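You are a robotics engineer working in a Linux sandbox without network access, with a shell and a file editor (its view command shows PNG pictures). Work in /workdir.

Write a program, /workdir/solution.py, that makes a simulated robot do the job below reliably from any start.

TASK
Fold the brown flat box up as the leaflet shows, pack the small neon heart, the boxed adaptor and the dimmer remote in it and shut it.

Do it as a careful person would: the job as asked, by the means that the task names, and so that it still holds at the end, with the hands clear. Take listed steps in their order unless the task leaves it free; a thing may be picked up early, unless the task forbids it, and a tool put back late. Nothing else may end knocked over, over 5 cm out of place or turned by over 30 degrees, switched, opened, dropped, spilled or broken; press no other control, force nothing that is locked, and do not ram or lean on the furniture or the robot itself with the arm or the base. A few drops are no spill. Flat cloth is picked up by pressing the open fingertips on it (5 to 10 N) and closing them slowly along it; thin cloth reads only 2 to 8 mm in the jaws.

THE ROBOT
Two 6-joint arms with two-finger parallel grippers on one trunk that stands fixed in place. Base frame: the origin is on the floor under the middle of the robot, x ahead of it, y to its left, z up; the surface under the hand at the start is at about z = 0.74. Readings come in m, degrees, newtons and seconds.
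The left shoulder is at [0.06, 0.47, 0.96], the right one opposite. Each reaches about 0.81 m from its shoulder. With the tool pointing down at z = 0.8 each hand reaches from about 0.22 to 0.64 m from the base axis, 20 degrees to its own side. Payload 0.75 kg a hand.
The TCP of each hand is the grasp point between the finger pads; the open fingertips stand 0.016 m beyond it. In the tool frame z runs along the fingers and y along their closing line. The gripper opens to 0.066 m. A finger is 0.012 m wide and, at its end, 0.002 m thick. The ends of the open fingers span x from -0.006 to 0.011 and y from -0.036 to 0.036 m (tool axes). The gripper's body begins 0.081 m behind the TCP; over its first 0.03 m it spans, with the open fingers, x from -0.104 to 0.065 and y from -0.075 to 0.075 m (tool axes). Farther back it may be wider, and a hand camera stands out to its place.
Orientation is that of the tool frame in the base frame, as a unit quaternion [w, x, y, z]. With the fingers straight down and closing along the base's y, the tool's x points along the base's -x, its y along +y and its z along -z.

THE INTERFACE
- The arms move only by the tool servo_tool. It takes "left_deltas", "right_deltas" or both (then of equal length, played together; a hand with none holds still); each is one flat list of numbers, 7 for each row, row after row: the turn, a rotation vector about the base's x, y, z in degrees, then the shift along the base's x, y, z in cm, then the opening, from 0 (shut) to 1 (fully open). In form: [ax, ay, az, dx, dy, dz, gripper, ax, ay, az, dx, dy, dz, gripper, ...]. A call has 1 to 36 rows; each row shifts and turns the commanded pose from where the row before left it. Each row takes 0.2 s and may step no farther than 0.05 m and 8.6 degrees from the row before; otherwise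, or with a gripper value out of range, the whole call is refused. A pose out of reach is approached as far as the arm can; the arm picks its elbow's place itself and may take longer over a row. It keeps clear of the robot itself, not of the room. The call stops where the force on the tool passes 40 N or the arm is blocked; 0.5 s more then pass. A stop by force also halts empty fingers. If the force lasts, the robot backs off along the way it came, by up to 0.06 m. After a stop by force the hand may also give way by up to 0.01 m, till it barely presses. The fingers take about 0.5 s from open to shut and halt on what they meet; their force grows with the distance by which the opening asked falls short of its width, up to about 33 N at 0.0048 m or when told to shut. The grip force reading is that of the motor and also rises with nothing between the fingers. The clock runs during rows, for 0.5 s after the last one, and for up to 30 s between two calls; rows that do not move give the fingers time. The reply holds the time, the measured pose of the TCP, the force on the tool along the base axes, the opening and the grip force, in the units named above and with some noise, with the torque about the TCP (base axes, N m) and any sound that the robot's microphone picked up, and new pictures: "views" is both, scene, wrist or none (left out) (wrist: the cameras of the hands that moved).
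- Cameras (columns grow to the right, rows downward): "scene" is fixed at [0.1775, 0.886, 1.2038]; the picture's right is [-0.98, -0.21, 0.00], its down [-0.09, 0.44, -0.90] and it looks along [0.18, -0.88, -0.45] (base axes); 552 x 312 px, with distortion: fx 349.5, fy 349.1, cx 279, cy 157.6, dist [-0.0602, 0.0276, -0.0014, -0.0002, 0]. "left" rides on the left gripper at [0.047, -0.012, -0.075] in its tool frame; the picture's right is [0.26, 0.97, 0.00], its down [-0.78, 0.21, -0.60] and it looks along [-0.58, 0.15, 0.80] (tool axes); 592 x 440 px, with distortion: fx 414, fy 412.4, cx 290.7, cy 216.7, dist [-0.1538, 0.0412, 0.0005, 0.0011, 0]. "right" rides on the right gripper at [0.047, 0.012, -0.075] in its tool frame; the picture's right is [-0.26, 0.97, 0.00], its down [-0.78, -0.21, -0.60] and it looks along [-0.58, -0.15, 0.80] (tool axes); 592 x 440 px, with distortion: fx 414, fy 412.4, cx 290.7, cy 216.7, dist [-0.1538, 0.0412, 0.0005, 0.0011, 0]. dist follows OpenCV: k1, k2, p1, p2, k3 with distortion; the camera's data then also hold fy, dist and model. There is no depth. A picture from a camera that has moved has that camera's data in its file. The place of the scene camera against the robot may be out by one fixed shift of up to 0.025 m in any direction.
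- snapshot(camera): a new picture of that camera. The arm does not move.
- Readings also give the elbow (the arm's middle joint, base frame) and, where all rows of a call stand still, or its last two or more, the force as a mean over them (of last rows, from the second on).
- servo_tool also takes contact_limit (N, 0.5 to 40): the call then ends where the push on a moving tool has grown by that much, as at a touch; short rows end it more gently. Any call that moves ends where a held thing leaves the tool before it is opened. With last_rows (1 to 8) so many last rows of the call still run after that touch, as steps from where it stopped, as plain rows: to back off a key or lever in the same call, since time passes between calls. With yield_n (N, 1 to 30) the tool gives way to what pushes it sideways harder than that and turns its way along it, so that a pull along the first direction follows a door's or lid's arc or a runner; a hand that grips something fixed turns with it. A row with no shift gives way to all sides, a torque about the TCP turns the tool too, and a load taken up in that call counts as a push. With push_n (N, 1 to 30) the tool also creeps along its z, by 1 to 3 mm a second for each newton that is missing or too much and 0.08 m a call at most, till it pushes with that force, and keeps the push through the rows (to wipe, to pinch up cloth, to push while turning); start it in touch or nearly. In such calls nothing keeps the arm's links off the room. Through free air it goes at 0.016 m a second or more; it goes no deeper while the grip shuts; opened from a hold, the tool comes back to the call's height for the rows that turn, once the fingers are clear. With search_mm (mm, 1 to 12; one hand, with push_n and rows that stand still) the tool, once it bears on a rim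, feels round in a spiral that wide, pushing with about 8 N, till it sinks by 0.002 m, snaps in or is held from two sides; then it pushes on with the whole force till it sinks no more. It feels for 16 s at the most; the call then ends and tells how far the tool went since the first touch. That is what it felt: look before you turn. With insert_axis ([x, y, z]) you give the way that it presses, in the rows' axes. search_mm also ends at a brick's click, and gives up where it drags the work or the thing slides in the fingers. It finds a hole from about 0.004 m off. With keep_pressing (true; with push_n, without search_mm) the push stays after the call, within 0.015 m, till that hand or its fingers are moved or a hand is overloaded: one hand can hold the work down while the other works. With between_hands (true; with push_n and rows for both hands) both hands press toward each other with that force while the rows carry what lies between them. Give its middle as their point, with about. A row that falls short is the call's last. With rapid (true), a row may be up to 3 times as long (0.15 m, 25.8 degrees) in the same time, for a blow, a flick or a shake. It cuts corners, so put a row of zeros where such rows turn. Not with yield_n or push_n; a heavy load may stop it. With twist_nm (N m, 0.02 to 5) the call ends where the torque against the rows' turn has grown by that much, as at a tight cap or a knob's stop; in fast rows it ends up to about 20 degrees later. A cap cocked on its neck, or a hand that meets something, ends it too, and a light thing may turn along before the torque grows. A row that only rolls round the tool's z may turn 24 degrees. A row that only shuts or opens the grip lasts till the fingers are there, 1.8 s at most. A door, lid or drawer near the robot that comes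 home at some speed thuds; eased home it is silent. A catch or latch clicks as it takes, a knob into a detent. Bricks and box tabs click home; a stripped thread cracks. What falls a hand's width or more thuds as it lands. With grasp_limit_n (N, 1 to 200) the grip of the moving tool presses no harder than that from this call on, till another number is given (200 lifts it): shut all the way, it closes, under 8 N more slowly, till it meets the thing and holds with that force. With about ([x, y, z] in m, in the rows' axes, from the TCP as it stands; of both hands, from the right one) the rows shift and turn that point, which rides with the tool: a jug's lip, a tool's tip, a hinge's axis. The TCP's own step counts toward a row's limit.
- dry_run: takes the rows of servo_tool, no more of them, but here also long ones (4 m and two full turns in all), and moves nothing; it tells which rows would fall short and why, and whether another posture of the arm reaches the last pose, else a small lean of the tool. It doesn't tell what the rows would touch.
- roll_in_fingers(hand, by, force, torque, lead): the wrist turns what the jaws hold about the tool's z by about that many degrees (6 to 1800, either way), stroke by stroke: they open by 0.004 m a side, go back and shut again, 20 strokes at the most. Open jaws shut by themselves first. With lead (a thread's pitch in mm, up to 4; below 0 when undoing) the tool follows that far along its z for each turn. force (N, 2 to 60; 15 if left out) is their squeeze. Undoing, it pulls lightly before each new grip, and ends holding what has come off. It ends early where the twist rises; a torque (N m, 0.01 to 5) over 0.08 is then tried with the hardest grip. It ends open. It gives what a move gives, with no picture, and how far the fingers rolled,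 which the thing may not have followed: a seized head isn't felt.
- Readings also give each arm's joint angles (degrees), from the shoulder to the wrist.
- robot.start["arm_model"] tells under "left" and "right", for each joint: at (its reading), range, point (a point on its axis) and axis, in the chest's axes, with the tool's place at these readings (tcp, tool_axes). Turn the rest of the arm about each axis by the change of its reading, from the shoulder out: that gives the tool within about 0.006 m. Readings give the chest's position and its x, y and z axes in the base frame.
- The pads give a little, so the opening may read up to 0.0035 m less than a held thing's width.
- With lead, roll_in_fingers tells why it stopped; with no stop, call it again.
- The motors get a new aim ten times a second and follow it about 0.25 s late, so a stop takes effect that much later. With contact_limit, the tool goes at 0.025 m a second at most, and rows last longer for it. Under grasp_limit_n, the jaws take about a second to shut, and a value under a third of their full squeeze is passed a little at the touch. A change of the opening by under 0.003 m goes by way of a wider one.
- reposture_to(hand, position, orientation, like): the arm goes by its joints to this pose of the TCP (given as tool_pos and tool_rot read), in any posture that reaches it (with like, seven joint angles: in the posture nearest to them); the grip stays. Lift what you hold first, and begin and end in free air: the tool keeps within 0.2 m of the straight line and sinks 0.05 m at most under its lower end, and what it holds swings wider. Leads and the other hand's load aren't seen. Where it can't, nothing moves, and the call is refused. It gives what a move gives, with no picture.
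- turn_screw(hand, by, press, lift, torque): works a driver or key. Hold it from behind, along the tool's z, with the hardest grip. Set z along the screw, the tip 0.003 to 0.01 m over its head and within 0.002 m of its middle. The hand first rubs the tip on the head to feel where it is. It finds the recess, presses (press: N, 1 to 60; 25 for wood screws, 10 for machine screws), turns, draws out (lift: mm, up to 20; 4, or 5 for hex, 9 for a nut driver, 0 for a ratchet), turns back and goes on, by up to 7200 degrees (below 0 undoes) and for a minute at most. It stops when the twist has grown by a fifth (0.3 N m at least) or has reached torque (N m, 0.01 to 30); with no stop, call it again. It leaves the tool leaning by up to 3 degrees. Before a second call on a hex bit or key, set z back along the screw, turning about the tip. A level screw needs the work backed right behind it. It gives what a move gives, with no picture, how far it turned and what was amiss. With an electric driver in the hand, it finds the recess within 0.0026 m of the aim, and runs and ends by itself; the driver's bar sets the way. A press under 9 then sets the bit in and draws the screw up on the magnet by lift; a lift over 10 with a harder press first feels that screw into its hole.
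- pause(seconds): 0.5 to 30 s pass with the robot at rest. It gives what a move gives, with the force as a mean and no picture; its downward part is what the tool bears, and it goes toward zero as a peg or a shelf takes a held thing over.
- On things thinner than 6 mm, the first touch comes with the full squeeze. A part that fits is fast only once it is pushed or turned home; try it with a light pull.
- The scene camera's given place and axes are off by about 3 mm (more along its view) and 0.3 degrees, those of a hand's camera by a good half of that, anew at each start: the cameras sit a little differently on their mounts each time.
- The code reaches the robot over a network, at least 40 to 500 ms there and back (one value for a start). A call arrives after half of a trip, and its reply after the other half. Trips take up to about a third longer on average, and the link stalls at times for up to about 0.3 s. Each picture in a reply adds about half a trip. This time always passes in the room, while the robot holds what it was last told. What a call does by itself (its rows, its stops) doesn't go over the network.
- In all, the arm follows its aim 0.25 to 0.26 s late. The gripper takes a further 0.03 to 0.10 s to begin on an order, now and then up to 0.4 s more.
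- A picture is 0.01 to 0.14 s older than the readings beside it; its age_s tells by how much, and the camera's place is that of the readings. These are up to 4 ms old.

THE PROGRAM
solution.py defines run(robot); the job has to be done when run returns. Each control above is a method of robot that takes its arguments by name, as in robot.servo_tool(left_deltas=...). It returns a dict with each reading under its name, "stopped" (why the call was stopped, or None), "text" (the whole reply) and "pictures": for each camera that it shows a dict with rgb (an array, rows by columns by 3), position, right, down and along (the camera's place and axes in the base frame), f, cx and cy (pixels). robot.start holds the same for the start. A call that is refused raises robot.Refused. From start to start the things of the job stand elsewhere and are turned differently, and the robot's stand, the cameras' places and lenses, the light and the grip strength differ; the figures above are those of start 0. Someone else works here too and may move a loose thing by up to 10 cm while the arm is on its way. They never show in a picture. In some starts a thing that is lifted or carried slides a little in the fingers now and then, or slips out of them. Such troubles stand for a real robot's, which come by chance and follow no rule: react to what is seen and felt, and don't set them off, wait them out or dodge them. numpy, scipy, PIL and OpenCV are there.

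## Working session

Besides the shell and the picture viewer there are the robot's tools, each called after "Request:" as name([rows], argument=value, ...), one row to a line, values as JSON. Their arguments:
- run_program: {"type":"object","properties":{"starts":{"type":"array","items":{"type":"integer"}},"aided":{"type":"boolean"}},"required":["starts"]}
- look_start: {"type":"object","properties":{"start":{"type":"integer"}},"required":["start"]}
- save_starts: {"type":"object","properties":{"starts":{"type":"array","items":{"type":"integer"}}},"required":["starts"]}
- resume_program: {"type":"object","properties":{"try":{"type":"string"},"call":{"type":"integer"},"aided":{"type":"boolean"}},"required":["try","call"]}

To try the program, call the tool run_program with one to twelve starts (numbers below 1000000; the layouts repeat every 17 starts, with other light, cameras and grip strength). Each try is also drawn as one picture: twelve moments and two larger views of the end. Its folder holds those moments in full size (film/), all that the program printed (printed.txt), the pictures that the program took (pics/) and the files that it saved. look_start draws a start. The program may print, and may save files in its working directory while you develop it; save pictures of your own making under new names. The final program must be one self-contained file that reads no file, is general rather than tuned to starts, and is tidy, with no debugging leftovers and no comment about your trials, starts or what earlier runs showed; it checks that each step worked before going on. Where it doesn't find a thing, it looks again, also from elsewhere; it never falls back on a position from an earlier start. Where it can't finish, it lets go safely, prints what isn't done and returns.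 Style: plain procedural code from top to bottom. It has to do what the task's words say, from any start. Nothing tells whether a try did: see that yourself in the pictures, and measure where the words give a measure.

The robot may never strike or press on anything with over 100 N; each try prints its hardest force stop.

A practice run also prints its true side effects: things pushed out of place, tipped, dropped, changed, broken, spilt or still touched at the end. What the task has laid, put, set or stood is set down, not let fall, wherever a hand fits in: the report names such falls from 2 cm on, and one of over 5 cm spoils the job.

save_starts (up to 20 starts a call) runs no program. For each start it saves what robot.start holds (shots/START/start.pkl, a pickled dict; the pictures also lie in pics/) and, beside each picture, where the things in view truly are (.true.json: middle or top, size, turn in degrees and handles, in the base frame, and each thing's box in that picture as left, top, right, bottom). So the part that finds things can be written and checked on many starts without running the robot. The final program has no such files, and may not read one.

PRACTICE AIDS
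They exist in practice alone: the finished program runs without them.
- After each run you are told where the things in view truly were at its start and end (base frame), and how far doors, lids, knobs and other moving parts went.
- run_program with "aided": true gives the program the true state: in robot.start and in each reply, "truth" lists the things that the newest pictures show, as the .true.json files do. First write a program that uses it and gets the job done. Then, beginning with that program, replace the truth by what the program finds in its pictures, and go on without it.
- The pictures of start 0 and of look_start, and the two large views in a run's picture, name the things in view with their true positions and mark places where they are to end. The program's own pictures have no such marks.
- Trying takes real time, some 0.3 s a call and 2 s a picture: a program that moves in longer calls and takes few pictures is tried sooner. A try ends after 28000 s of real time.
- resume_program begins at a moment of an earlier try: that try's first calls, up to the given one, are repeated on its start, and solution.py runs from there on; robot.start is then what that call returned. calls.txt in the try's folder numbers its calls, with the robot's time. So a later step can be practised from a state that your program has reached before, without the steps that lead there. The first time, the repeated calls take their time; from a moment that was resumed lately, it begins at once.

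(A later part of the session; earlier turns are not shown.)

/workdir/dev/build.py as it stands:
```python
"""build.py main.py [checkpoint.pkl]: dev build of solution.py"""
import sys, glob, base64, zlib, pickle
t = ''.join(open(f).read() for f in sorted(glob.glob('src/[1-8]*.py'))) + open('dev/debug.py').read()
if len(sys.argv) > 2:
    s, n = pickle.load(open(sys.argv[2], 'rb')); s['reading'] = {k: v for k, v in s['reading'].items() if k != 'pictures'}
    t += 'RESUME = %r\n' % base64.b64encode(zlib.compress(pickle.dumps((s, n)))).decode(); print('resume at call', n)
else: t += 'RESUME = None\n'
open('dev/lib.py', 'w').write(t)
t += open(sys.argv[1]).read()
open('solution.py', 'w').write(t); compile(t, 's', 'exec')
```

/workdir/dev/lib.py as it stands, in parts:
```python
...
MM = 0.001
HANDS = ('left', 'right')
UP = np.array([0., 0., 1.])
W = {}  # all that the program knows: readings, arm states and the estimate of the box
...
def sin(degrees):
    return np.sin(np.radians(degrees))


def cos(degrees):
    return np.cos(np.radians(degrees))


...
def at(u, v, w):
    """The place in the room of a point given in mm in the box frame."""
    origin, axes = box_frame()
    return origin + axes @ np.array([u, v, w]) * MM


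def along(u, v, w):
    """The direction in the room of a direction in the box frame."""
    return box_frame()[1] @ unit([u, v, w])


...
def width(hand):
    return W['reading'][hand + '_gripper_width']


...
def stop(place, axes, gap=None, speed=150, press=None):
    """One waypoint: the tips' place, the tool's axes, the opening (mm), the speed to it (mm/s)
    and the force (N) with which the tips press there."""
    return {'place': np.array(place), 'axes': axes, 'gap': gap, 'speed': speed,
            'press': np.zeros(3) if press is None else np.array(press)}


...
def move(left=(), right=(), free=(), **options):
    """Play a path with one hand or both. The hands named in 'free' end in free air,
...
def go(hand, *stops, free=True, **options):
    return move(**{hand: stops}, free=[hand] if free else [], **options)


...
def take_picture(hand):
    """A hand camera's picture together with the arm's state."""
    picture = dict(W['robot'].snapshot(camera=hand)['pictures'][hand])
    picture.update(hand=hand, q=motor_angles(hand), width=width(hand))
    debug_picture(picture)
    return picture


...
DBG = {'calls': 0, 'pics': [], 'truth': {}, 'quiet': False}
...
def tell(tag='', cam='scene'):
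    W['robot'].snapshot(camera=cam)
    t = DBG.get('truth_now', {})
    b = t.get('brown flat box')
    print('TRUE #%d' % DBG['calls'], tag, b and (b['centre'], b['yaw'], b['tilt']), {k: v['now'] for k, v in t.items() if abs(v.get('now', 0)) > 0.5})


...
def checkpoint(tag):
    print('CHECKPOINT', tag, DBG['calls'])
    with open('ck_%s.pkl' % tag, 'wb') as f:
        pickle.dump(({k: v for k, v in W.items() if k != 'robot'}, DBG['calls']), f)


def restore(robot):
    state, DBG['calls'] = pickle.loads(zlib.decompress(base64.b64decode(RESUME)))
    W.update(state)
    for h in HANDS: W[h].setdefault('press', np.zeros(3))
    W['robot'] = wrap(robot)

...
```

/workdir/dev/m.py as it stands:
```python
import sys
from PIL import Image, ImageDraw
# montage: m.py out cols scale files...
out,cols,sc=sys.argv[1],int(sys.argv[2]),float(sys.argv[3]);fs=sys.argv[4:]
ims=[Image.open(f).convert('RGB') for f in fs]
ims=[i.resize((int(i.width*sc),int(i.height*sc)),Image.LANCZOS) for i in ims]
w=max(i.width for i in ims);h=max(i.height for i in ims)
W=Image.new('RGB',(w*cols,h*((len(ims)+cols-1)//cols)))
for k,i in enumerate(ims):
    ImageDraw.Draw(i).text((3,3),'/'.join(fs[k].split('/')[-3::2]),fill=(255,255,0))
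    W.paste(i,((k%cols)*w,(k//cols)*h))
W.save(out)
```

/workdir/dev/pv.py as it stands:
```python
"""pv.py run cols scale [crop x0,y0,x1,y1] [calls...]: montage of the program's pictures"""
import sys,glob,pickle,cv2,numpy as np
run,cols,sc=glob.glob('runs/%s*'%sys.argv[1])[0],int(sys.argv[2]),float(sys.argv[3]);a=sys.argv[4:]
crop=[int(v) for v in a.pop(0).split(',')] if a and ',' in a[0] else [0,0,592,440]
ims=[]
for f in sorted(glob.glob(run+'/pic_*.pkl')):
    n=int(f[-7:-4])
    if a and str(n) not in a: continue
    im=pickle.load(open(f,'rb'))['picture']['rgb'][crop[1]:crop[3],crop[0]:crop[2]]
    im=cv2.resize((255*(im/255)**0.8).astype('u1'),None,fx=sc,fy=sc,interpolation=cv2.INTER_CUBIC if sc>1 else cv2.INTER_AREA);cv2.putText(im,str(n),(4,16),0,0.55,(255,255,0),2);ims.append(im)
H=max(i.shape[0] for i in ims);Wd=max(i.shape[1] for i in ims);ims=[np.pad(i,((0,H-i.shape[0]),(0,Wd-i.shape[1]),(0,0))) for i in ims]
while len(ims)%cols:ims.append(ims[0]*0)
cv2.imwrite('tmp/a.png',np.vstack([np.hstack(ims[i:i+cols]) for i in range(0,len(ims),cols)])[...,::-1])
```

Request:
resume_program(try="006_start4", call=18, aided=true)

```text
start 4: the program ran to its end; ended at 54 s after 28 calls; force stops 0; side effects: none; picture: runs/013_start4/film.png
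truly, at the start (base frame, m): brown flat box middle [0.391, 0.135, 0.741], turned -10.0 degrees; small neon heart middle [0.578, -0.184, 0.749], turned 95.0 degrees; brown flat box inside top [0.391, 0.137, 0.743], turned -10.0 degrees; boxed adaptor middle [0.445, -0.15, 0.752], turned -106.0 degrees; dimmer remote middle [0.322, -0.143, 0.748], turned -102.0 degrees; slotted deck middle [0.475, -0.35, 0.773], turned -90.0 degrees; brown flat box left side middle [0.27, 0.156, 0.741], turned to 0.0 degrees (shut 90.0, open 0.0); pink light bar middle [0.34, -0.355, 0.749], turned -90.0 degrees; deck rest middle [0.475, -0.35, 0.75], turned -90.0 degrees; brown flat box left front ear middle [0.252, 0.05, 0.741], turned to -0.0 degrees (shut 90.0, open 0.0); brown flat box front wall middle [0.373, 0.028, 0.741], turned to -0.0 degrees (shut 90.0, open 0.0); green light bar middle [0.295, -0.355, 0.749], turned -90.0 degrees; brown flat box wall top middle [0.368, -0.001, 0.741], turned to -0.0 degrees (shut 90.0, open 0.0); brown flat box left back ear middle [0.288, 0.262, 0.741], turned to 0.0 degrees (shut 90.0, open 0.0); brown flat box back wall middle [0.409, 0.242, 0.741], turned to -0.0 degrees (shut 90.0, open 0.0); blue light bar middle [0.25, -0.355, 0.749], turned -90.0 degrees
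truly, at the end (base frame, m): brown flat box middle [0.388, 0.137, 0.741], turned -10.0 degrees; small neon heart middle [0.578, -0.184, 0.749], turned 95.0 degrees; brown flat box inside top [0.388, 0.139, 0.743], turned -10.0 degrees; boxed adaptor middle [0.445, -0.15, 0.752], turned -106.0 degrees; dimmer remote middle [0.322, -0.143, 0.748], turned -102.0 degrees; brown flat box left side middle [0.267, 0.158, 0.744], turned to 5.2 degrees (shut 90.0, open 0.0); brown flat box left front ear middle [0.248, 0.053, 0.744], turned to 0.0 degrees (shut 90.0, open 0.0); brown flat box left back ear middle [0.286, 0.264, 0.744], turned to 0.1 degrees (shut 90.0, open 0.0); brown flat box front wall middle [0.369, 0.03, 0.742], turned to 0.1 degrees (shut 90.0, open 0.0); brown flat box back wall middle [0.407, 0.244, 0.741], turned to 0.0 degrees (shut 90.0, open 0.0); brown flat box wall top middle [0.364, 0.001, 0.742], turned to -0.0 degrees (shut 90.0, open 0.0); brown flat box inner wall middle [0.359, -0.028, 0.742], turned to -0.0 degrees (shut 90.0, open 0.0); brown flat box left lid wing middle [0.314, 0.368, 0.742], turned to 0.0 degrees (shut 90.0, open 0.0); brown flat box right side middle [0.509, 0.116, 0.742], turned to 0.0 degrees (shut 90.0, open 0.0); brown flat box lid middle [0.425, 0.345, 0.741], turned to -0.0 degrees (shut 90.0, open 0.0); brown flat box right front ear middle [0.49, 0.01, 0.742], turned to 0.0 degrees (shut 90.0, open 0.0)
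truly, parts that move: brown flat box left side turns from 90 (shut) to 0 (open) degrees: 0 at the start, 0 to 19.5 on the way, 5.2 at the end; brown flat box left front ear turns from 90 (shut) to 0 (open) degrees: -0 at the start, -0 to -0 on the way, 0 at the end; brown flat box front wall turns from 90 (shut) to 0 (open) degrees: -0 at the start, -0 to 0.1 on the way, 0.1 at the end; brown flat box wall top turns from 90 (shut) to 0 (open) degrees: -0 at the start, -0 to -0 on the way, -0 at the end; brown flat box left back ear turns from 90 (shut) to 0 (open) degrees: 0 at the start, 0 to 0.1 on the way, 0.1 at the end; brown flat box back wall turns from 90 (shut) to 0 (open) degrees: -0 at the start, -0 to 0.1 on the way, 0 at the end; brown flat box inner wall turns from 90 (shut) to 0 (open) degrees: -0 at the start, -0 to -0 on the way, -0 at the end; brown flat box right front ear turns from 90 (shut) to 0 (open) degrees: -0 at the start, -0 to -0 on the way, 0 at the end
#19 t31 r [   7.4 -386.5  268.9] e[1.5 3.  9.3] F[ 0.  1. -2.] w66.0
#20 t35 l [-122.8    1.7   96.8] e[-1.8  1.7 -3.2] F[-2.  3.  1.] w66.0
#21 t36 l [-123.1    0.9   10.1] e[-2.2  0.9 -0.7] F[1. 0. 1.] w66.0
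#22 t37 l [-120.3    0.5    8.9] e[ 0.7  0.5 -2. ] F[ 1.  0. -1.] w66.0
#23 t38 l [-119.2   -1.1   14. ] e[ 1.8 -1.1  3.1] F[-1.  2. -3.] w66.0
#24 t39 l [-122.5    0.7    8.5] e[-1.5  0.7 -2.4] F[ 1. -1.  2.] w66.0
#25 t40 l [-121.     0.    12.6] e[0.  0.  1.8] F[-1. -0. -3.] w66.0
#26 t41 l [-118.1   -0.7    3.2] e[ 2.9 -0.7  1.3] F[-5.  4. 25.] w65.3
#28 t42 l [-116.2   -0.7    3.3] e[ 2.8 -0.7  1.4] F[-3.  2. 24.] w61.4
8.6
TRUE #30  ([0.391, 0.135, 0.741], -10.0, 0) {}
#31 t44 l [-116.6   -1.1    4.3] e[ 2.4 -1.1  1.3] F[-2.  3. 22.] w61.1
8.6
TRUE #32 0 ([0.391, 0.135, 0.741], -10.0, 0) {'side-': 2.5}
#33 t45 l [-116.3   -1.     6. ] e[ 2.7 -1.   1.3] F[-2.  2. 21.] w61.1
8.3
TRUE #34 3 ([0.391, 0.135, 0.741], -10.0, 0) {'side-': 5.9}
#35 t46 l [-116.1   -1.6    8.8] e[ 2.6 -1.6  1.5] F[-2.  1. 20.] w61.1
7.1
TRUE #36 8 ([0.391, 0.135, 0.741], -10.0, 0) {'side-': 11.7}
#37 t48 l [-115.    -2.1   12.6] e[ 2.8 -2.1  1.6] F[-2.  1. 22.] w60.4
5.4
TRUE #38 15 ([0.391, 0.135, 0.741], -10.0, 0) {'side-': 19.5}
#39 t50 l [-109.6   -1.8   16. ] e[ 6.1 -1.8  0.1] F[ 2. -2. 18.] w50.5
0.1
TRUE #40 25 ([0.39, 0.136, 0.741], -10.0, 0) {'side-': 5.2}
#41 t52 l [-107.8   -2.5   20.4] e[ 4.9 -2.5  0.1] F[ 2. -2. 18.] w50.2
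0.0
TRUE #42 35 ([0.389, 0.136, 0.741], -10.0, 0) {'side-': 5.2}
#44 t54 l [-116.4    0.3   56.2] e[-1.4  0.3 -2.7] F[-1.  1. -2.] w65.7
TRUE #45 released ([0.388, 0.137, 0.741], -10.0, 0) {'side-': 5.2}
```

```bash
cd /workdir
cat > dev/e6.py <<'EOF'
T = tool_axes
def run(robot):
    restore(robot)
    s = -1
    def strad(u, w, beta, d, gap=66, f=0, **k):
        out = along(s * cos(beta), 0, sin(beta))
        A = T(along(s * sin(beta), 0, -cos(beta)), along(1, 0, 0))
        return stop(at(s * u, 0, w) + out * d / 2 * MM, A, gap, press=-UP * f, **k)
    DBG['quiet'] = True
    move([strad(88, 100, 0, 66), strad(88, 12, -2, 66)], [stop([0.33, -0.25, 1.0], T([0, 0, -1], [0, 1, 0]))], free=HANDS)
    DBG['quiet'] = False
    go('left', strad(88, 4, -2, 66, speed=20), strad(88, 4, -2, 66, f=10), free=False)
    go('left', strad(88, 4, -2, 62, 0, f=10), free=False, grasp_limit_n=12)
    print(W['reading']['left_finger_force'])
    for b in (8, 16, 24, 32, 40):
        go('left', strad(88, 4, b, 62 - b * b / 700, 0, f=10, speed=20), free=False); print(W['reading']['left_finger_force']); tell(b)
    take_picture('left')
    go('left', strad(88, 4, 40, 66, 66, f=6), strad(88, 40, 40, 66, 66, speed=40), free=False); tell('released')
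    W['robot'].pause(seconds=5); tell('5 s')
    W['robot'].pause(seconds=20); tell('25 s')
    take_picture('left')
EOF
python3 dev/build.py dev/e6.py runs/006_start4/ck_cal.pkl
```

```text
resume at call 18
```

Request:
resume_program(try="006_start4", call=18, aided=true)

```text
start 4: the program ran to its end; ended at 72 s after 21 calls; force stops 0; side effects: none; picture: runs/014_start4/film.png
truly, at the start (base frame, m): brown flat box middle [0.391, 0.135, 0.741], turned -10.0 degrees; small neon heart middle [0.578, -0.184, 0.749], turned 95.0 degrees; brown flat box inside top [0.391, 0.137, 0.743], turned -10.0 degrees; boxed adaptor middle [0.445, -0.15, 0.752], turned -106.0 degrees; dimmer remote middle [0.322, -0.143, 0.748], turned -102.0 degrees; slotted deck middle [0.475, -0.35, 0.773], turned -90.0 degrees; brown flat box left side middle [0.27, 0.156, 0.741], turned to 0.0 degrees (shut 90.0, open 0.0); pink light bar middle [0.34, -0.355, 0.749], turned -90.0 degrees; deck rest middle [0.475, -0.35, 0.75], turned -90.0 degrees; brown flat box left front ear middle [0.252, 0.05, 0.741], turned to -0.0 degrees (shut 90.0, open 0.0); brown flat box front wall middle [0.373, 0.028, 0.741], turned to -0.0 degrees (shut 90.0, open 0.0); green light bar middle [0.295, -0.355, 0.749], turned -90.0 degrees; brown flat box wall top middle [0.368, -0.001, 0.741], turned to -0.0 degrees (shut 90.0, open 0.0); brown flat box left back ear middle [0.288, 0.262, 0.741], turned to 0.0 degrees (shut 90.0, open 0.0); brown flat box back wall middle [0.409, 0.242, 0.741], turned to -0.0 degrees (shut 90.0, open 0.0); blue light bar middle [0.25, -0.355, 0.749], turned -90.0 degrees
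truly, at the end (base frame, m): brown flat box middle [0.39, 0.134, 0.741], turned -10.0 degrees; small neon heart middle [0.578, -0.184, 0.749], turned 95.0 degrees; brown flat box inside top [0.39, 0.135, 0.743], turned -10.0 degrees; boxed adaptor middle [0.445, -0.15, 0.752], turned -106.0 degrees; dimmer remote middle [0.322, -0.143, 0.748], turned -102.0 degrees; brown flat box left side middle [0.268, 0.154, 0.744], turned to 6.3 degrees (shut 90.0, open 0.0); brown flat box left front ear middle [0.25, 0.048, 0.744], turned to 0.0 degrees (shut 90.0, open 0.0); brown flat box left back ear middle [0.287, 0.26, 0.744], turned to 0.1 degrees (shut 90.0, open 0.0); brown flat box front wall middle [0.371, 0.027, 0.742], turned to 0.0 degrees (shut 90.0, open 0.0); brown flat box back wall middle [0.408, 0.24, 0.742], turned to 0.0 degrees (shut 90.0, open 0.0); brown flat box wall top middle [0.366, -0.003, 0.742], turned to -0.0 degrees (shut 90.0, open 0.0); brown flat box inner wall middle [0.361, -0.032, 0.742], turned to -0.0 degrees (shut 90.0, open 0.0); brown flat box left lid wing middle [0.315, 0.364, 0.742], turned to 0.0 degrees (shut 90.0, open 0.0); brown flat box right side middle [0.511, 0.113, 0.741], turned to -0.0 degrees (shut 90.0, open 0.0); brown flat box lid middle [0.425, 0.342, 0.742], turned to -0.0 degrees (shut 90.0, open 0.0); brown flat box right front ear middle [0.493, 0.007, 0.742], turned to 0.1 degrees (shut 90.0, open 0.0)
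truly, parts that move: brown flat box left side turns from 90 (shut) to 0 (open) degrees: 0 at the start, 0 to 19.8 on the way, 6.3 at the end; brown flat box left front ear turns from 90 (shut) to 0 (open) degrees: -0 at the start, -0 to -0 on the way, 0 at the end; brown flat box front wall turns from 90 (shut) to 0 (open) degrees: -0 at the start, -0 to 0.1 on the way, 0 at the end; brown flat box wall top turns from 90 (shut) to 0 (open) degrees: -0 at the start, -0 to -0 on the way, -0 at the end; brown flat box left back ear turns from 90 (shut) to 0 (open) degrees: 0 at the start, 0 to 0.1 on the way, 0.1 at the end; brown flat box back wall turns from 90 (shut) to 0 (open) degrees: -0 at the start, -0 to 0.1 on the way, 0 at the end; brown flat box inner wall turns from 90 (shut) to 0 (open) degrees: -0 at the start, -0 to -0 on the way, -0 at the end; brown flat box right front ear turns from 90 (shut) to 0 (open) degrees: -0 at the start, -0 to 0.1 on the way, 0.1 at the end
#20 t33 l [-120.3   -0.     3.1] e[ 0.6 -0.   0.3] F[-5.  5. 23.] w65.3
#21 t34 l [-116.8   -0.6    3.5] e[ 2.1 -0.6  0.5] F[-3.  3. 22.] w56.1
11.7
#22 t36 l [-116.7   -1.1    8.6] e[ 2.  -1.1  0.3] F[-2.  1. 17.] w55.8
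10.6
TRUE #23 8 ([0.392, 0.132, 0.741], -9.0, 0) {'side-': 11.4}
#24 t37 l [-115.4   -1.5   12.6] e[ 2.2 -1.5  0.1] F[-3.  2. 17.] w55.4
9.9
TRUE #25 16 ([0.392, 0.132, 0.741], -9.0, 0) {'side-': 19.8}
#26 t39 l [-113.9   -2.1   14.9] e[ 2.  -2.1 -1.6] F[1. 1. 9.] w44.9
0.2
TRUE #27 24 ([0.392, 0.132, 0.741], -9.0, 0) {'side-': 6.6}
#28 t40 l [-115.9    3.3   10. ] e[ -2.2   3.3 -10.1] F[-3.  1.  2.] w12.9
0.2
TRUE #29 32 ([0.377, 0.138, 0.741], -11.0, 0) {'side-': 6.3}
#30 t42 l [-115.1    5.1    9.7] e[ -4.3   5.1 -13.5] F[-3.  2.  1.] w0.0
24.3
TRUE #31 40 ([0.376, 0.138, 0.741], -11.0, 0) {'side-': 6.3}
#33 t45 l [-117.3   -1.    58.1] e[-4.  -1.  -3.1] F[ 1. -1. -2.] w66.0
TRUE #34 released ([0.39, 0.134, 0.741], -10.0, 0) {'side-': 6.3}
TRUE #36 5 s ([0.39, 0.134, 0.741], -10.0, 0) {'side-': 6.3}
TRUE #38 25 s ([0.39, 0.134, 0.741], -10.0, 0) {'side-': 6.3}
```

```bash
cd /workdir && cat > dev/e6.py <<'EOF'
T = tool_axes
def run(robot):
    restore(robot)
    s = -1
    def strad(u, w, beta, d, gap=66, f=0, **k):
        out = along(s * cos(beta), 0, sin(beta))
        A = T(along(s * sin(beta), 0, -cos(beta)), along(1, 0, 0))
        return stop(at(s * u, 0, w) + out * d / 2 * MM, A, gap, press=-UP * f, **k)
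    DBG['quiet'] = True
    move([strad(86, 100, 0, 66), strad(86, 12, -2, 66)], [stop([0.33, -0.25, 1.0], T([0, 0, -1], [0, 1, 0]))], free=HANDS)
    DBG['quiet'] = False
    go('left', strad(86, 4, -2.5, 66, speed=20), strad(86, 4, -2.5, 66, f=10), free=False)
    go('left', strad(86, 4, -2.5, 64, 0, f=10), free=False, grasp_limit_n=8)
    print(W['reading']['left_finger_force'])
    for b in (8, 14, 17, 19, 21, 23, 25, 28, 32, 36):
        go('left', strad(86, 4, b, 64 - b * b / 700, 0, f=10, speed=20), free=False); print(W['reading']['left_finger_force'], W['reading']['left_ft_torque'])
        take_picture('left'); t = DBG['truth_now']; print('   beta', b, t['side-']['now'], t['brown flat box']['tilt'], t['brown flat box']['centre'])
        if width('left') < 0.05: break
    go('left', strad(88, 40, b, 66, 66, speed=40), free=False); tell('released')
EOF
python3 dev/build.py dev/e6.py runs/006_start4/ck_cal.pkl
```

```text
resume at call 18
```

Request:
resume_program(try="006_start4", call=18, aided=true)

```text
start 4: the program ran to its end; ended at 50 s after 23 calls; force stops 0; side effects: none; picture: runs/015_start4/film.png
truly, at the start (base frame, m): brown flat box middle [0.391, 0.135, 0.741], turned -10.0 degrees; small neon heart middle [0.578, -0.184, 0.749], turned 95.0 degrees; brown flat box inside top [0.391, 0.137, 0.743], turned -10.0 degrees; boxed adaptor middle [0.445, -0.15, 0.752], turned -106.0 degrees; dimmer remote middle [0.322, -0.143, 0.748], turned -102.0 degrees; slotted deck middle [0.475, -0.35, 0.773], turned -90.0 degrees; brown flat box left side middle [0.27, 0.156, 0.741], turned to 0.0 degrees (shut 90.0, open 0.0); pink light bar middle [0.34, -0.355, 0.749], turned -90.0 degrees; deck rest middle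 [0.475, -0.35, 0.75], turned -90.0 degrees; brown flat box left front ear middle [0.252, 0.05, 0.741], turned to -0.0 degrees (shut 90.0, open 0.0); brown flat box front wall middle [0.373, 0.028, 0.741], turned to -0.0 degrees (shut 90.0, open 0.0); green light bar middle [0.295, -0.355, 0.749], turned -90.0 degrees; brown flat box wall top middle [0.368, -0.001, 0.741], turned to -0.0 degrees (shut 90.0, open 0.0); brown flat box left back ear middle [0.288, 0.262, 0.741], turned to 0.0 degrees (shut 90.0, open 0.0); brown flat box back wall middle [0.409, 0.242, 0.741], turned to -0.0 degrees (shut 90.0, open 0.0); blue light bar middle [0.25, -0.355, 0.749], turned -90.0 degrees
truly, at the end (base frame, m): brown flat box middle [0.38, 0.137, 0.741], turned -11.0 degrees; small neon heart middle [0.578, -0.184, 0.749], turned 95.0 degrees; brown flat box inside top [0.381, 0.139, 0.743], turned -11.0 degrees; boxed adaptor middle [0.445, -0.15, 0.752], turned -106.0 degrees; dimmer remote middle [0.322, -0.143, 0.748], turned -102.0 degrees; brown flat box left side middle [0.26, 0.16, 0.747], turned to 12.7 degrees (shut 90.0, open 0.0); brown flat box left front ear middle [0.24, 0.054, 0.747], turned to -0.0 degrees (shut 90.0, open 0.0); brown flat box left back ear middle [0.28, 0.266, 0.747], turned to 0.1 degrees (shut 90.0, open 0.0); brown flat box front wall middle [0.36, 0.031, 0.742], turned to 0.0 degrees (shut 90.0, open 0.0); brown flat box back wall middle [0.401, 0.244, 0.741], turned to -0.0 degrees (shut 90.0, open 0.0); brown flat box wall top middle [0.355, 0.002, 0.742], turned to -0.0 degrees (shut 90.0, open 0.0); brown flat box inner wall middle [0.349, -0.027, 0.742], turned to -0.0 degrees (shut 90.0, open 0.0); brown flat box left lid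 wing middle [0.31, 0.369, 0.742], turned to 0.1 degrees (shut 90.0, open 0.0); brown flat box right side middle [0.501, 0.114, 0.741], turned to -0.0 degrees (shut 90.0, open 0.0); brown flat box lid middle [0.42, 0.345, 0.741], turned to 0.0 degrees (shut 90.0, open 0.0); brown flat box right front ear middle [0.481, 0.009, 0.742], turned to 0.0 degrees (shut 90.0, open 0.0)
truly, parts that move: brown flat box left side turns from 90 (shut) to 0 (open) degrees: 0 at the start, 0 to 34.8 on the way, 12.7 at the end; brown flat box left front ear turns from 90 (shut) to 0 (open) degrees: -0 at the start, -0 to -0 on the way, -0 at the end; brown flat box front wall turns from 90 (shut) to 0 (open) degrees: -0 at the start, -0 to -0 on the way, 0 at the end; brown flat box wall top turns from 90 (shut) to 0 (open) degrees: -0 at the start, -0 to -0 on the way, -0 at the end; brown flat box left back ear turns from 90 (shut) to 0 (open) degrees: 0 at the start, 0 to 0.1 on the way, 0.1 at the end; brown flat box back wall turns from 90 (shut) to 0 (open) degrees: -0 at the start, -0 to 0.1 on the way, -0 at the end; brown flat box inner wall turns from 90 (shut) to 0 (open) degrees: -0 at the start, -0 to -0 on the way, -0 at the end; brown flat box right front ear turns from 90 (shut) to 0 (open) degrees: -0 at the start, -0 to -0 on the way, 0 at the end
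#20 t33 l [-118.4    1.4    3.2] e[0.5 1.4 0.6] F[-1.  2. 26.] w65.3
#21 t35 l [-117.     1.     3.2] e[1.  1.  0.6] F[-4.  4. 24.] w60.4
8.6
#22 t36 l [-116.8    0.5    8.9] e[0.9 0.5 0.4] F[-4.  3. 19.] w60.1
7.4 [0.05, -0.79, 0.09]
   beta 8 12.0 0 [0.391, 0.134, 0.741]
#24 t38 l [-115.8    0.1   12. ] e[1.1 0.1 0.3] F[-4.  4. 20.] w59.4
6.1 [0.01, -0.79, 0.09]
   beta 14 19.2 0 [0.391, 0.134, 0.741]
#26 t39 l [-114.9   -0.1   13.7] e[ 1.5 -0.1  0.4] F[-5.  4. 22.] w59.1
5.9 [0.01, -0.79, 0.07]
   beta 17 22.6 0 [0.391, 0.134, 0.741]
#28 t40 l [-114.6   -0.3   14.9] e[ 1.4 -0.3  0.6] F[-4.  4. 22.] w59.1
4.7 [0.01, -0.72, 0.07]
   beta 19 24.8 0 [0.391, 0.134, 0.741]
#30 t42 l [-114.1   -0.5   16.1] e[ 1.5 -0.5  0.8] F[-4.  3. 20.] w58.7
8.1 [0.03, -0.68, 0.05]
   beta 21 27.4 0 [0.391, 0.134, 0.741]
#32 t43 l [-113.8   -0.7   16.9] e[ 1.3 -0.7  0.5] F[-4.  3. 20.] w58.7
7.8 [-0.04, -0.65, 0.04]
   beta 23 29.0 0 [0.391, 0.134, 0.741]
#34 t44 l [-113.2   -0.9   17.9] e[ 1.4 -0.9  0.6] F[-2.  3. 21.] w58.4
7.4 [0.0, -0.7, 0.07]
   beta 25 31.3 0 [0.391, 0.134, 0.741]
#36 t46 l [-112.1   -0.8   19.4] e[ 1.7 -0.8  0.6] F[-2.  2. 19.] w58.1
5.7 [0.03, -0.66, 0.02]
   beta 28 34.8 0 [0.391, 0.134, 0.741]
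#38 t47 l [-108.4    0.1   16.4] e[ 4.1  0.1 -4.2] F[ 4.  0. 10.] w37.0
0.0 [-0.06, -0.13, -0.07]
   beta 32 12.7 0 [0.385, 0.136, 0.741]
#40 t49 l [-116.4    0.6   54.4] e[-0.4  0.6 -3.1] F[ 3. -0. -2.] w66.0
TRUE #41 released ([0.38, 0.137, 0.741], -11.0, 0) {'side-': 12.7}
```

```bash
cd /workdir
ls runs/012_start4/film runs/015_start4/film; python3 dev/m.py tmp/a.png 2 1.0 runs/012_start4/film/04_46s.png runs/012_start4/film/09_52s.png $(ls runs/015_start4/film/* | sed -n '9p;12p'); python3 -c "
import cv2;print(cv2.imread('/workdir/runs/012_start4/film.png').shape, cv2.imread('/workdir/runs/012_start4/film/04_46s.png').shape)"
```

```text
runs/012_start4/film:
00_27s.png
01_34s.png
02_39s.png
03_44s.png
04_46s.png
05_47s.png
06_47s.png
07_49s.png
08_50s.png
09_52s.png
10_54s.png
11_54s.png

runs/015_start4/film:
00_27s.png
01_27s.png
02_33s.png
03_33s.png
04_39s.png
05_39s.png
06_44s.png
07_44s.png
08_49s.png
09_49s.png
10_50s.png
11_50s.png
(1000, 1280, 3) (400, 640, 3)
```

View /workdir/runs/012_start4/film.png

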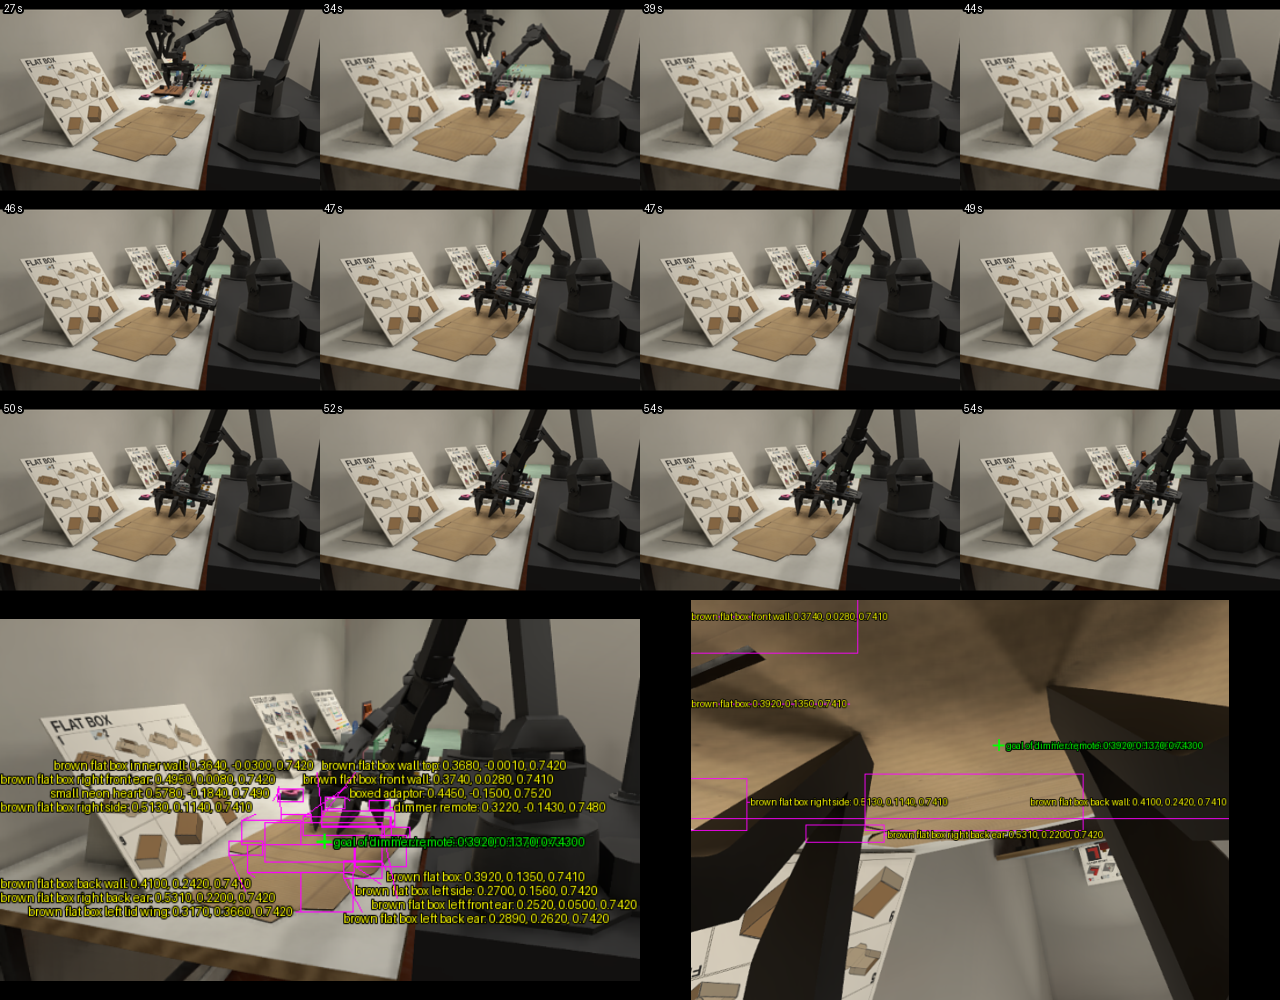

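```bash
cd /workdir && cat > dev/e6.py <<'EOF'
T = tool_axes
def run(robot):
    restore(robot)
    s = -1
    def strad(u, w, beta, d, gap=66, f=0, **k):
        out = along(s * cos(beta), 0, sin(beta))
        A = T(along(s * sin(beta), 0, -cos(beta)), along(1, 0, 0))
        return stop(at(s * u, 20, w) + out * d / 2 * MM, A, gap, press=-UP * f, **k)
    def fin(u, w, tilt=0, **k):
        A = T(along(-s * sin(tilt), 0, -cos(tilt)), along(1, 0, 0))
        return stop(at(s * u, 30, w) - s * A[:, 1] * 33 * MM, A, 66, **k)
    def arc(a, c, tilt=0, **k):
        if a <= 90:
            return fin(96.5 + 53.2 * cos(a) + 1.5 * sin(a) - c * sin(tilt), 1.5 + 53.2 * sin(a) - 1.5 * cos(a) - c * cos(tilt), tilt, **k)
        return fin(96.5 + (53.2 - c) * cos(a) + 1.5 * sin(a), 1.5 + (53.2 - c) * sin(a) - 1.5 * cos(a), tilt, **k)
    DBG['quiet'] = True
    move([stop([0.33, 0.13, 0.95], T([0, -.2, -1], [1, 0, 0]))], [stop([0.33, -0.15, 0.82], T([0, 0, -1], [0, 1, 0]))], free=HANDS)
    take_picture('left')
    go('right', stop([0.33, -0.15, 0.82], T([0, 0, -1], [-1, 0, 0]))); take_picture('left')
    move([strad(86, 100, 0, 66), strad(86, 12, -2, 66)], [stop([0.33, -0.2, 0.9], T([0, 0, -1], [-1, 0, 0]))], free=HANDS)
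    DBG['quiet'] = False
    go('left', strad(86, 4, -2.5, 66, speed=20), strad(86, 4, -2.5, 66, f=8), free=False)
    go('left', strad(86, 4, -2.5, 64, 52, f=8), free=False, grasp_limit_n=6)
    go('left', *[strad(86, 4, b, 64 - b * b / 700, 52, f=8, speed=40) for b in (8, 18, 28)], free=False); tell('lifted')
    go('left', strad(86, 4, 15, 66, 66, f=3), strad(88, 40, 0, 66, 66), free=False); tell('released')
    A = T(along(0, 0.8, -1), along(-1, 0, 0))
    go('right', stop(at(20, -60, 40), A, 30), stop(at(20, -60, 12), A, 30))
    go('right', stop(at(20, -60, 6), A, speed=30), stop(at(20, -60, 6), A, press=-UP * 10), free=False)
    go('left', fin(158, 30, 5), fin(156, 3, 5, speed=50))
    go('left', *[arc(a, 9 + max(0, a - 40) / 8, 5, speed=40) for a in (12, 22, 32, 42)], free=False); tell(42)
    go('left', *[arc(a, 9 + max(0, a - 40) / 8, 0, speed=40) for a in (52, 62, 72, 82, 90)], free=False); tell(90)
    go('left', fin(130, 38), free=False); tell('released')
    for top in (105, 120, 135):
        go('left', *[arc(a, 15, 0, speed=40) for a in range(90, top + 1, 5)], free=False); tell(top)
        go('left', fin(130, 38), free=False); tell('released')
    take_picture('left')
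EOF
python3 dev/build.py dev/e6.py runs/006_start4/ck_cal.pkl
```

```text
resume at call 18
```

Request:
resume_program(try="006_start4", call=18, aided=true)

```text
start 4: the program ran to its end; ended at 71 s after 33 calls; force stops 0; side effects: order box is still touched; picture: runs/016_start4/film.png
truly, at the start (base frame, m): brown flat box middle [0.391, 0.135, 0.741], turned -10.0 degrees; small neon heart middle [0.578, -0.184, 0.749], turned 95.0 degrees; brown flat box inside top [0.391, 0.137, 0.743], turned -10.0 degrees; boxed adaptor middle [0.445, -0.15, 0.752], turned -106.0 degrees; dimmer remote middle [0.322, -0.143, 0.748], turned -102.0 degrees; slotted deck middle [0.475, -0.35, 0.773], turned -90.0 degrees; brown flat box left side middle [0.27, 0.156, 0.741], turned to 0.0 degrees (shut 90.0, open 0.0); pink light bar middle [0.34, -0.355, 0.749], turned -90.0 degrees; deck rest middle [0.475, -0.35, 0.75], turned -90.0 degrees; brown flat box left front ear middle [0.252, 0.05, 0.741], turned to -0.0 degrees (shut 90.0, open 0.0); brown flat box front wall middle [0.373, 0.028, 0.741], turned to -0.0 degrees (shut 90.0, open 0.0); green light bar middle [0.295, -0.355, 0.749], turned -90.0 degrees; brown flat box wall top middle [0.368, -0.001, 0.741], turned to -0.0 degrees (shut 90.0, open 0.0); brown flat box left back ear middle [0.288, 0.262, 0.741], turned to 0.0 degrees (shut 90.0, open 0.0); brown flat box back wall middle [0.409, 0.242, 0.741], turned to -0.0 degrees (shut 90.0, open 0.0); blue light bar middle [0.25, -0.355, 0.749], turned -90.0 degrees
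truly, at the end (base frame, m): brown flat box middle [0.39, 0.135, 0.741], turned -10.0 degrees; small neon heart middle [0.578, -0.184, 0.749], turned 95.0 degrees; brown flat box inside top [0.39, 0.136, 0.743], turned -10.0 degrees; boxed adaptor middle [0.445, -0.15, 0.752], turned -106.0 degrees; dimmer remote middle [0.322, -0.143, 0.748], turned -102.0 degrees; brown flat box front wall middle [0.371, 0.028, 0.742], turned to 0.1 degrees (shut 90.0, open 0.0); brown flat box left side middle [0.268, 0.156, 0.742], turned to 0.1 degrees (shut 90.0, open 0.0); brown flat box wall top middle [0.365, -0.001, 0.742], turned to -0.0 degrees (shut 90.0, open 0.0); brown flat box inner wall middle [0.36, -0.03, 0.742], turned to -0.0 degrees (shut 90.0, open 0.0); brown flat box left back ear middle [0.287, 0.262, 0.742], turned to 0.1 degrees (shut 90.0, open 0.0); brown flat box right front ear middle [0.492, 0.007, 0.742], turned to 0.0 degrees (shut 90.0, open 0.0); brown flat box right side middle [0.511, 0.113, 0.742], turned to 0.0 degrees (shut 90.0, open 0.0); brown flat box back wall middle [0.408, 0.241, 0.741], turned to 0.0 degrees (shut 90.0, open 0.0); brown flat box left front ear middle [0.25, 0.05, 0.742], turned to 0.0 degrees (shut 90.0, open 0.0); brown flat box left lid wing middle [0.316, 0.366, 0.742], turned to 0.0 degrees (shut 90.0, open 0.0); brown flat box right back ear middle [0.529, 0.219, 0.742], turned to 0.1 degrees (shut 90.0, open 0.0)
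truly, parts that move: brown flat box left side turns from 90 (shut) to 0 (open) degrees: 0 at the start, 0 to 0.2 on the way, 0.1 at the end; brown flat box left front ear turns from 90 (shut) to 0 (open) degrees: -0 at the start, -0 to -0 on the way, 0 at the end; brown flat box front wall turns from 90 (shut) to 0 (open) degrees: -0 at the start, -0 to 0.1 on the way, 0.1 at the end; brown flat box wall top turns from 90 (shut) to 0 (open) degrees: -0 at the start, -0 to -0 on the way, -0 at the end; brown flat box left back ear turns from 90 (shut) to 0 (open) degrees: 0 at the start, 0 to 0.1 on the way, 0.1 at the end; brown flat box back wall turns from 90 (shut) to 0 (open) degrees: -0 at the start, -0 to 0.1 on the way, 0 at the end; brown flat box inner wall turns from 90 (shut) to 0 (open) degrees: -0 at the start, -0 to -0 on the way, -0 at the end; brown flat box right front ear turns from 90 (shut) to 0 (open) degrees: -0 at the start, -0 to -0 on the way, 0 at the end
#24 t39 l [-117.8   19.3    3. ] e[ 1.2 -0.7  0.5] F[-1.  4. 18.] w65.7
#25 t40 l [-116.8   19.4    3.1] e[ 1.2 -0.6  0.5] F[-3.  2. 16.] w61.7
#26 t42 l [-110.    17.7   18.1] e[ 3.7 -2.3 -0.7] F[ 0. -1. 12.] w52.1
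TRUE #27 lifted ([0.389, 0.135, 0.741], -10.0, 0) {}
#28 t44 l [-121.1   17.    41.5] e[-0.1 -3.   1.5] F[ 2. -2. -1.] w66.0
TRUE #29 released ([0.389, 0.135, 0.741], -10.0, 0) {}
#30 t48 r [ 19.4 -58.3   6.1] e[-0.5  1.7 -5.9] F[-2. -4.  6.] w29.7
#31 t49 r [ 18.5 -60.8   5.7] e[-1.5 -0.8 -0.3] F[ 3.  9. 13.] w29.7
#32 t51 l [-123.4   30.4    5.3] e[-0.2  0.4 -0.6] F[-1.  1.  2.] w66.0
#33 t53 l [-102.9   27.4   32.8] e[ 0.4 -2.6  3.1] F[-0.  0. -2.] w66.0
TRUE #34 42 ([0.39, 0.135, 0.741], -10.0, 0) {}
#35 t55 l [-65.9  28.4  38.5] e[-0.9 -1.6 -0.9] F[-4.  2.  1.] w66.0
TRUE #36 90 ([0.39, 0.135, 0.741], -10.0, 0) {}
#37 t57 l [-95.5  27.1  39.9] e[ 1.5 -2.9  1.9] F[ 3. -2. -1.] w66.0
TRUE #38 released ([0.39, 0.135, 0.741], -10.0, 0) {}
#39 t59 l [-55.2  27.4  37.7] e[-0.1 -2.6 -1.1] F[-4.  2.  1.] w66.0
TRUE #40 105 ([0.39, 0.135, 0.741], -10.0, 0) {}
#41 t60 l [-95.1  27.2  38.8] e[ 1.9 -2.8  0.8] F[ 3. -2. -2.] w66.0
TRUE #42 released ([0.39, 0.135, 0.741], -10.0, 0) {}
#43 t64 l [-47.4  27.8  34.6] e[-1.7 -2.2 -0.8] F[-3.  2.  1.] w66.0
TRUE #44 120 ([0.39, 0.135, 0.741], -10.0, 0) {}
#45 t65 l [-96.5  26.7  40.2] e[ 0.5 -3.3  2.2] F[ 3. -2. -2.] w66.0
TRUE #46 released ([0.39, 0.135, 0.741], -10.0, 0) {}
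#47 t69 l [-39.1  27.9  29. ] e[-1.6 -2.1 -0.5] F[-3.  3.  0.] w66.0
TRUE #48 135 ([0.39, 0.135, 0.741], -10.0, 0) {}
#49 t70 l [-95.8  27.1  39.7] e[ 1.2 -2.9  1.7] F[ 3. -2. -2.] w66.0
TRUE #50 released ([0.39, 0.135, 0.741], -10.0, 0) {}
```

```bash
cd /workdir && python3 dev/pv.py 016 2 1.2 20 22; cat > dev/e6.py <<'EOF'
T = tool_axes
def straddle(hand, crease, out, length, top=28, flip=1):
    crease, out = np.array(crease, float), np.array(out, float)
    inside = 63 - length
    def pose(w, beta, gap, f=0, span=None, **k):
        ray = along(*(out * cos(beta)), sin(beta))
        span = span or np.sqrt(inside ** 2 + length ** 2 + 2 * inside * length * cos(1.15 * (beta + 2.5)))
        A = T(along(*(out * sin(beta)), -cos(beta)), flip * along(*out, 0))
        return stop(at(*(crease - out * inside), w) + ray * span / 2 * MM, A, gap, press=-UP * f, **k)
    go(hand, pose(70, 0, 66, span=66), pose(12, -2.5, 66, span=66))
    go(hand, pose(4, -2.5, 66, span=66, speed=20), pose(4, -2.5, 66, 12, span=66), free=False)
    go(hand, pose(4, -2.5, 0, 12), free=False, grasp_limit_n=5); print(W['reading'][hand + '_finger_force'])
    go(hand, pose(4, 0, 0, 12), free=False, grasp_limit_n=11); print(W['reading'][hand + '_finger_force'])
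    for b in (10, 20, top):
        go(hand, pose(4, b, 0, 12, speed=20), free=False); print(W['reading'][hand + '_finger_force'])
        if width(hand) < 0.05: break
    tell('lifted')
    go(hand, pose(4, 10, 66, 3), pose(40, 0, 66), free=False, grasp_limit_n=200); tell('released')
def run(robot):
    restore(robot)
    s = -1
    def fin(u, w, tilt=0, **k):
        A = T(along(-s * sin(tilt), 0, -cos(tilt)), along(1, 0, 0))
        return stop(at(s * u, 30, w) - s * A[:, 1] * 33 * MM, A, 66, **k)
    def arc(a, c, tilt=0, **k):
        if a <= 90:
            return fin(96.5 + 53.2 * cos(a) + 1.5 * sin(a) - c * sin(tilt), 1.5 + 53.2 * sin(a) - 1.5 * cos(a) - c * cos(tilt), tilt, **k)
        return fin(96.5 + (53.2 - c) * cos(a) + 1.5 * sin(a), 1.5 + (53.2 - c) * sin(a) - 1.5 * cos(a), tilt, **k)
    go('right', stop([0.33, -0.2, 0.9], T([0, 0, -1], [-1, 0, 0])))
    straddle('left', (96.5, 20), (1, 0), 53.2, flip=1)
    straddle('left', (-96.5, 20), (-1, 0), 53.2, flip=-1)
    if DBG['truth_now']['side-']['now'] < 4: return
    A = T(along(0, 0.8, -1), along(-1, 0, 0))
    go('right', stop(at(20, -60, 40), A, 30), stop(at(20, -60, 16), A, 30))
    go('right', stop(at(20, -60, 6), A, speed=30), stop(at(20, -60, 6), A, press=-UP * 10), free=False)
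    go('left', fin(158, 30, 5), fin(156, 3, 5, speed=50))
    checkpoint('lifted')
    go('left', *[arc(a, 9 + max(0, a - 40) / 8, 5, speed=40) for a in (12, 22, 32, 42)], free=False); tell(42)
    go('left', *[arc(a, 9 + max(0, a - 40) / 8, 0, speed=40) for a in (52, 62, 72, 82, 90)], free=False); tell(90)
    if DBG['truth_now']['side-']['now'] < 60: return
    go('left', fin(130, 38), free=False); tell('released')
    for top in (105, 120, 135):
        go('left', *[arc(a, 15, 0, speed=40) for a in range(90, top + 1, 5)], free=False); tell(top)
        go('left', fin(130, 38), free=False); tell('released')
    take_picture('left')
EOF
python3 dev/build.py dev/e6.py runs/006_start4/ck_cal.pkl
```

```text
resume at call 18
```

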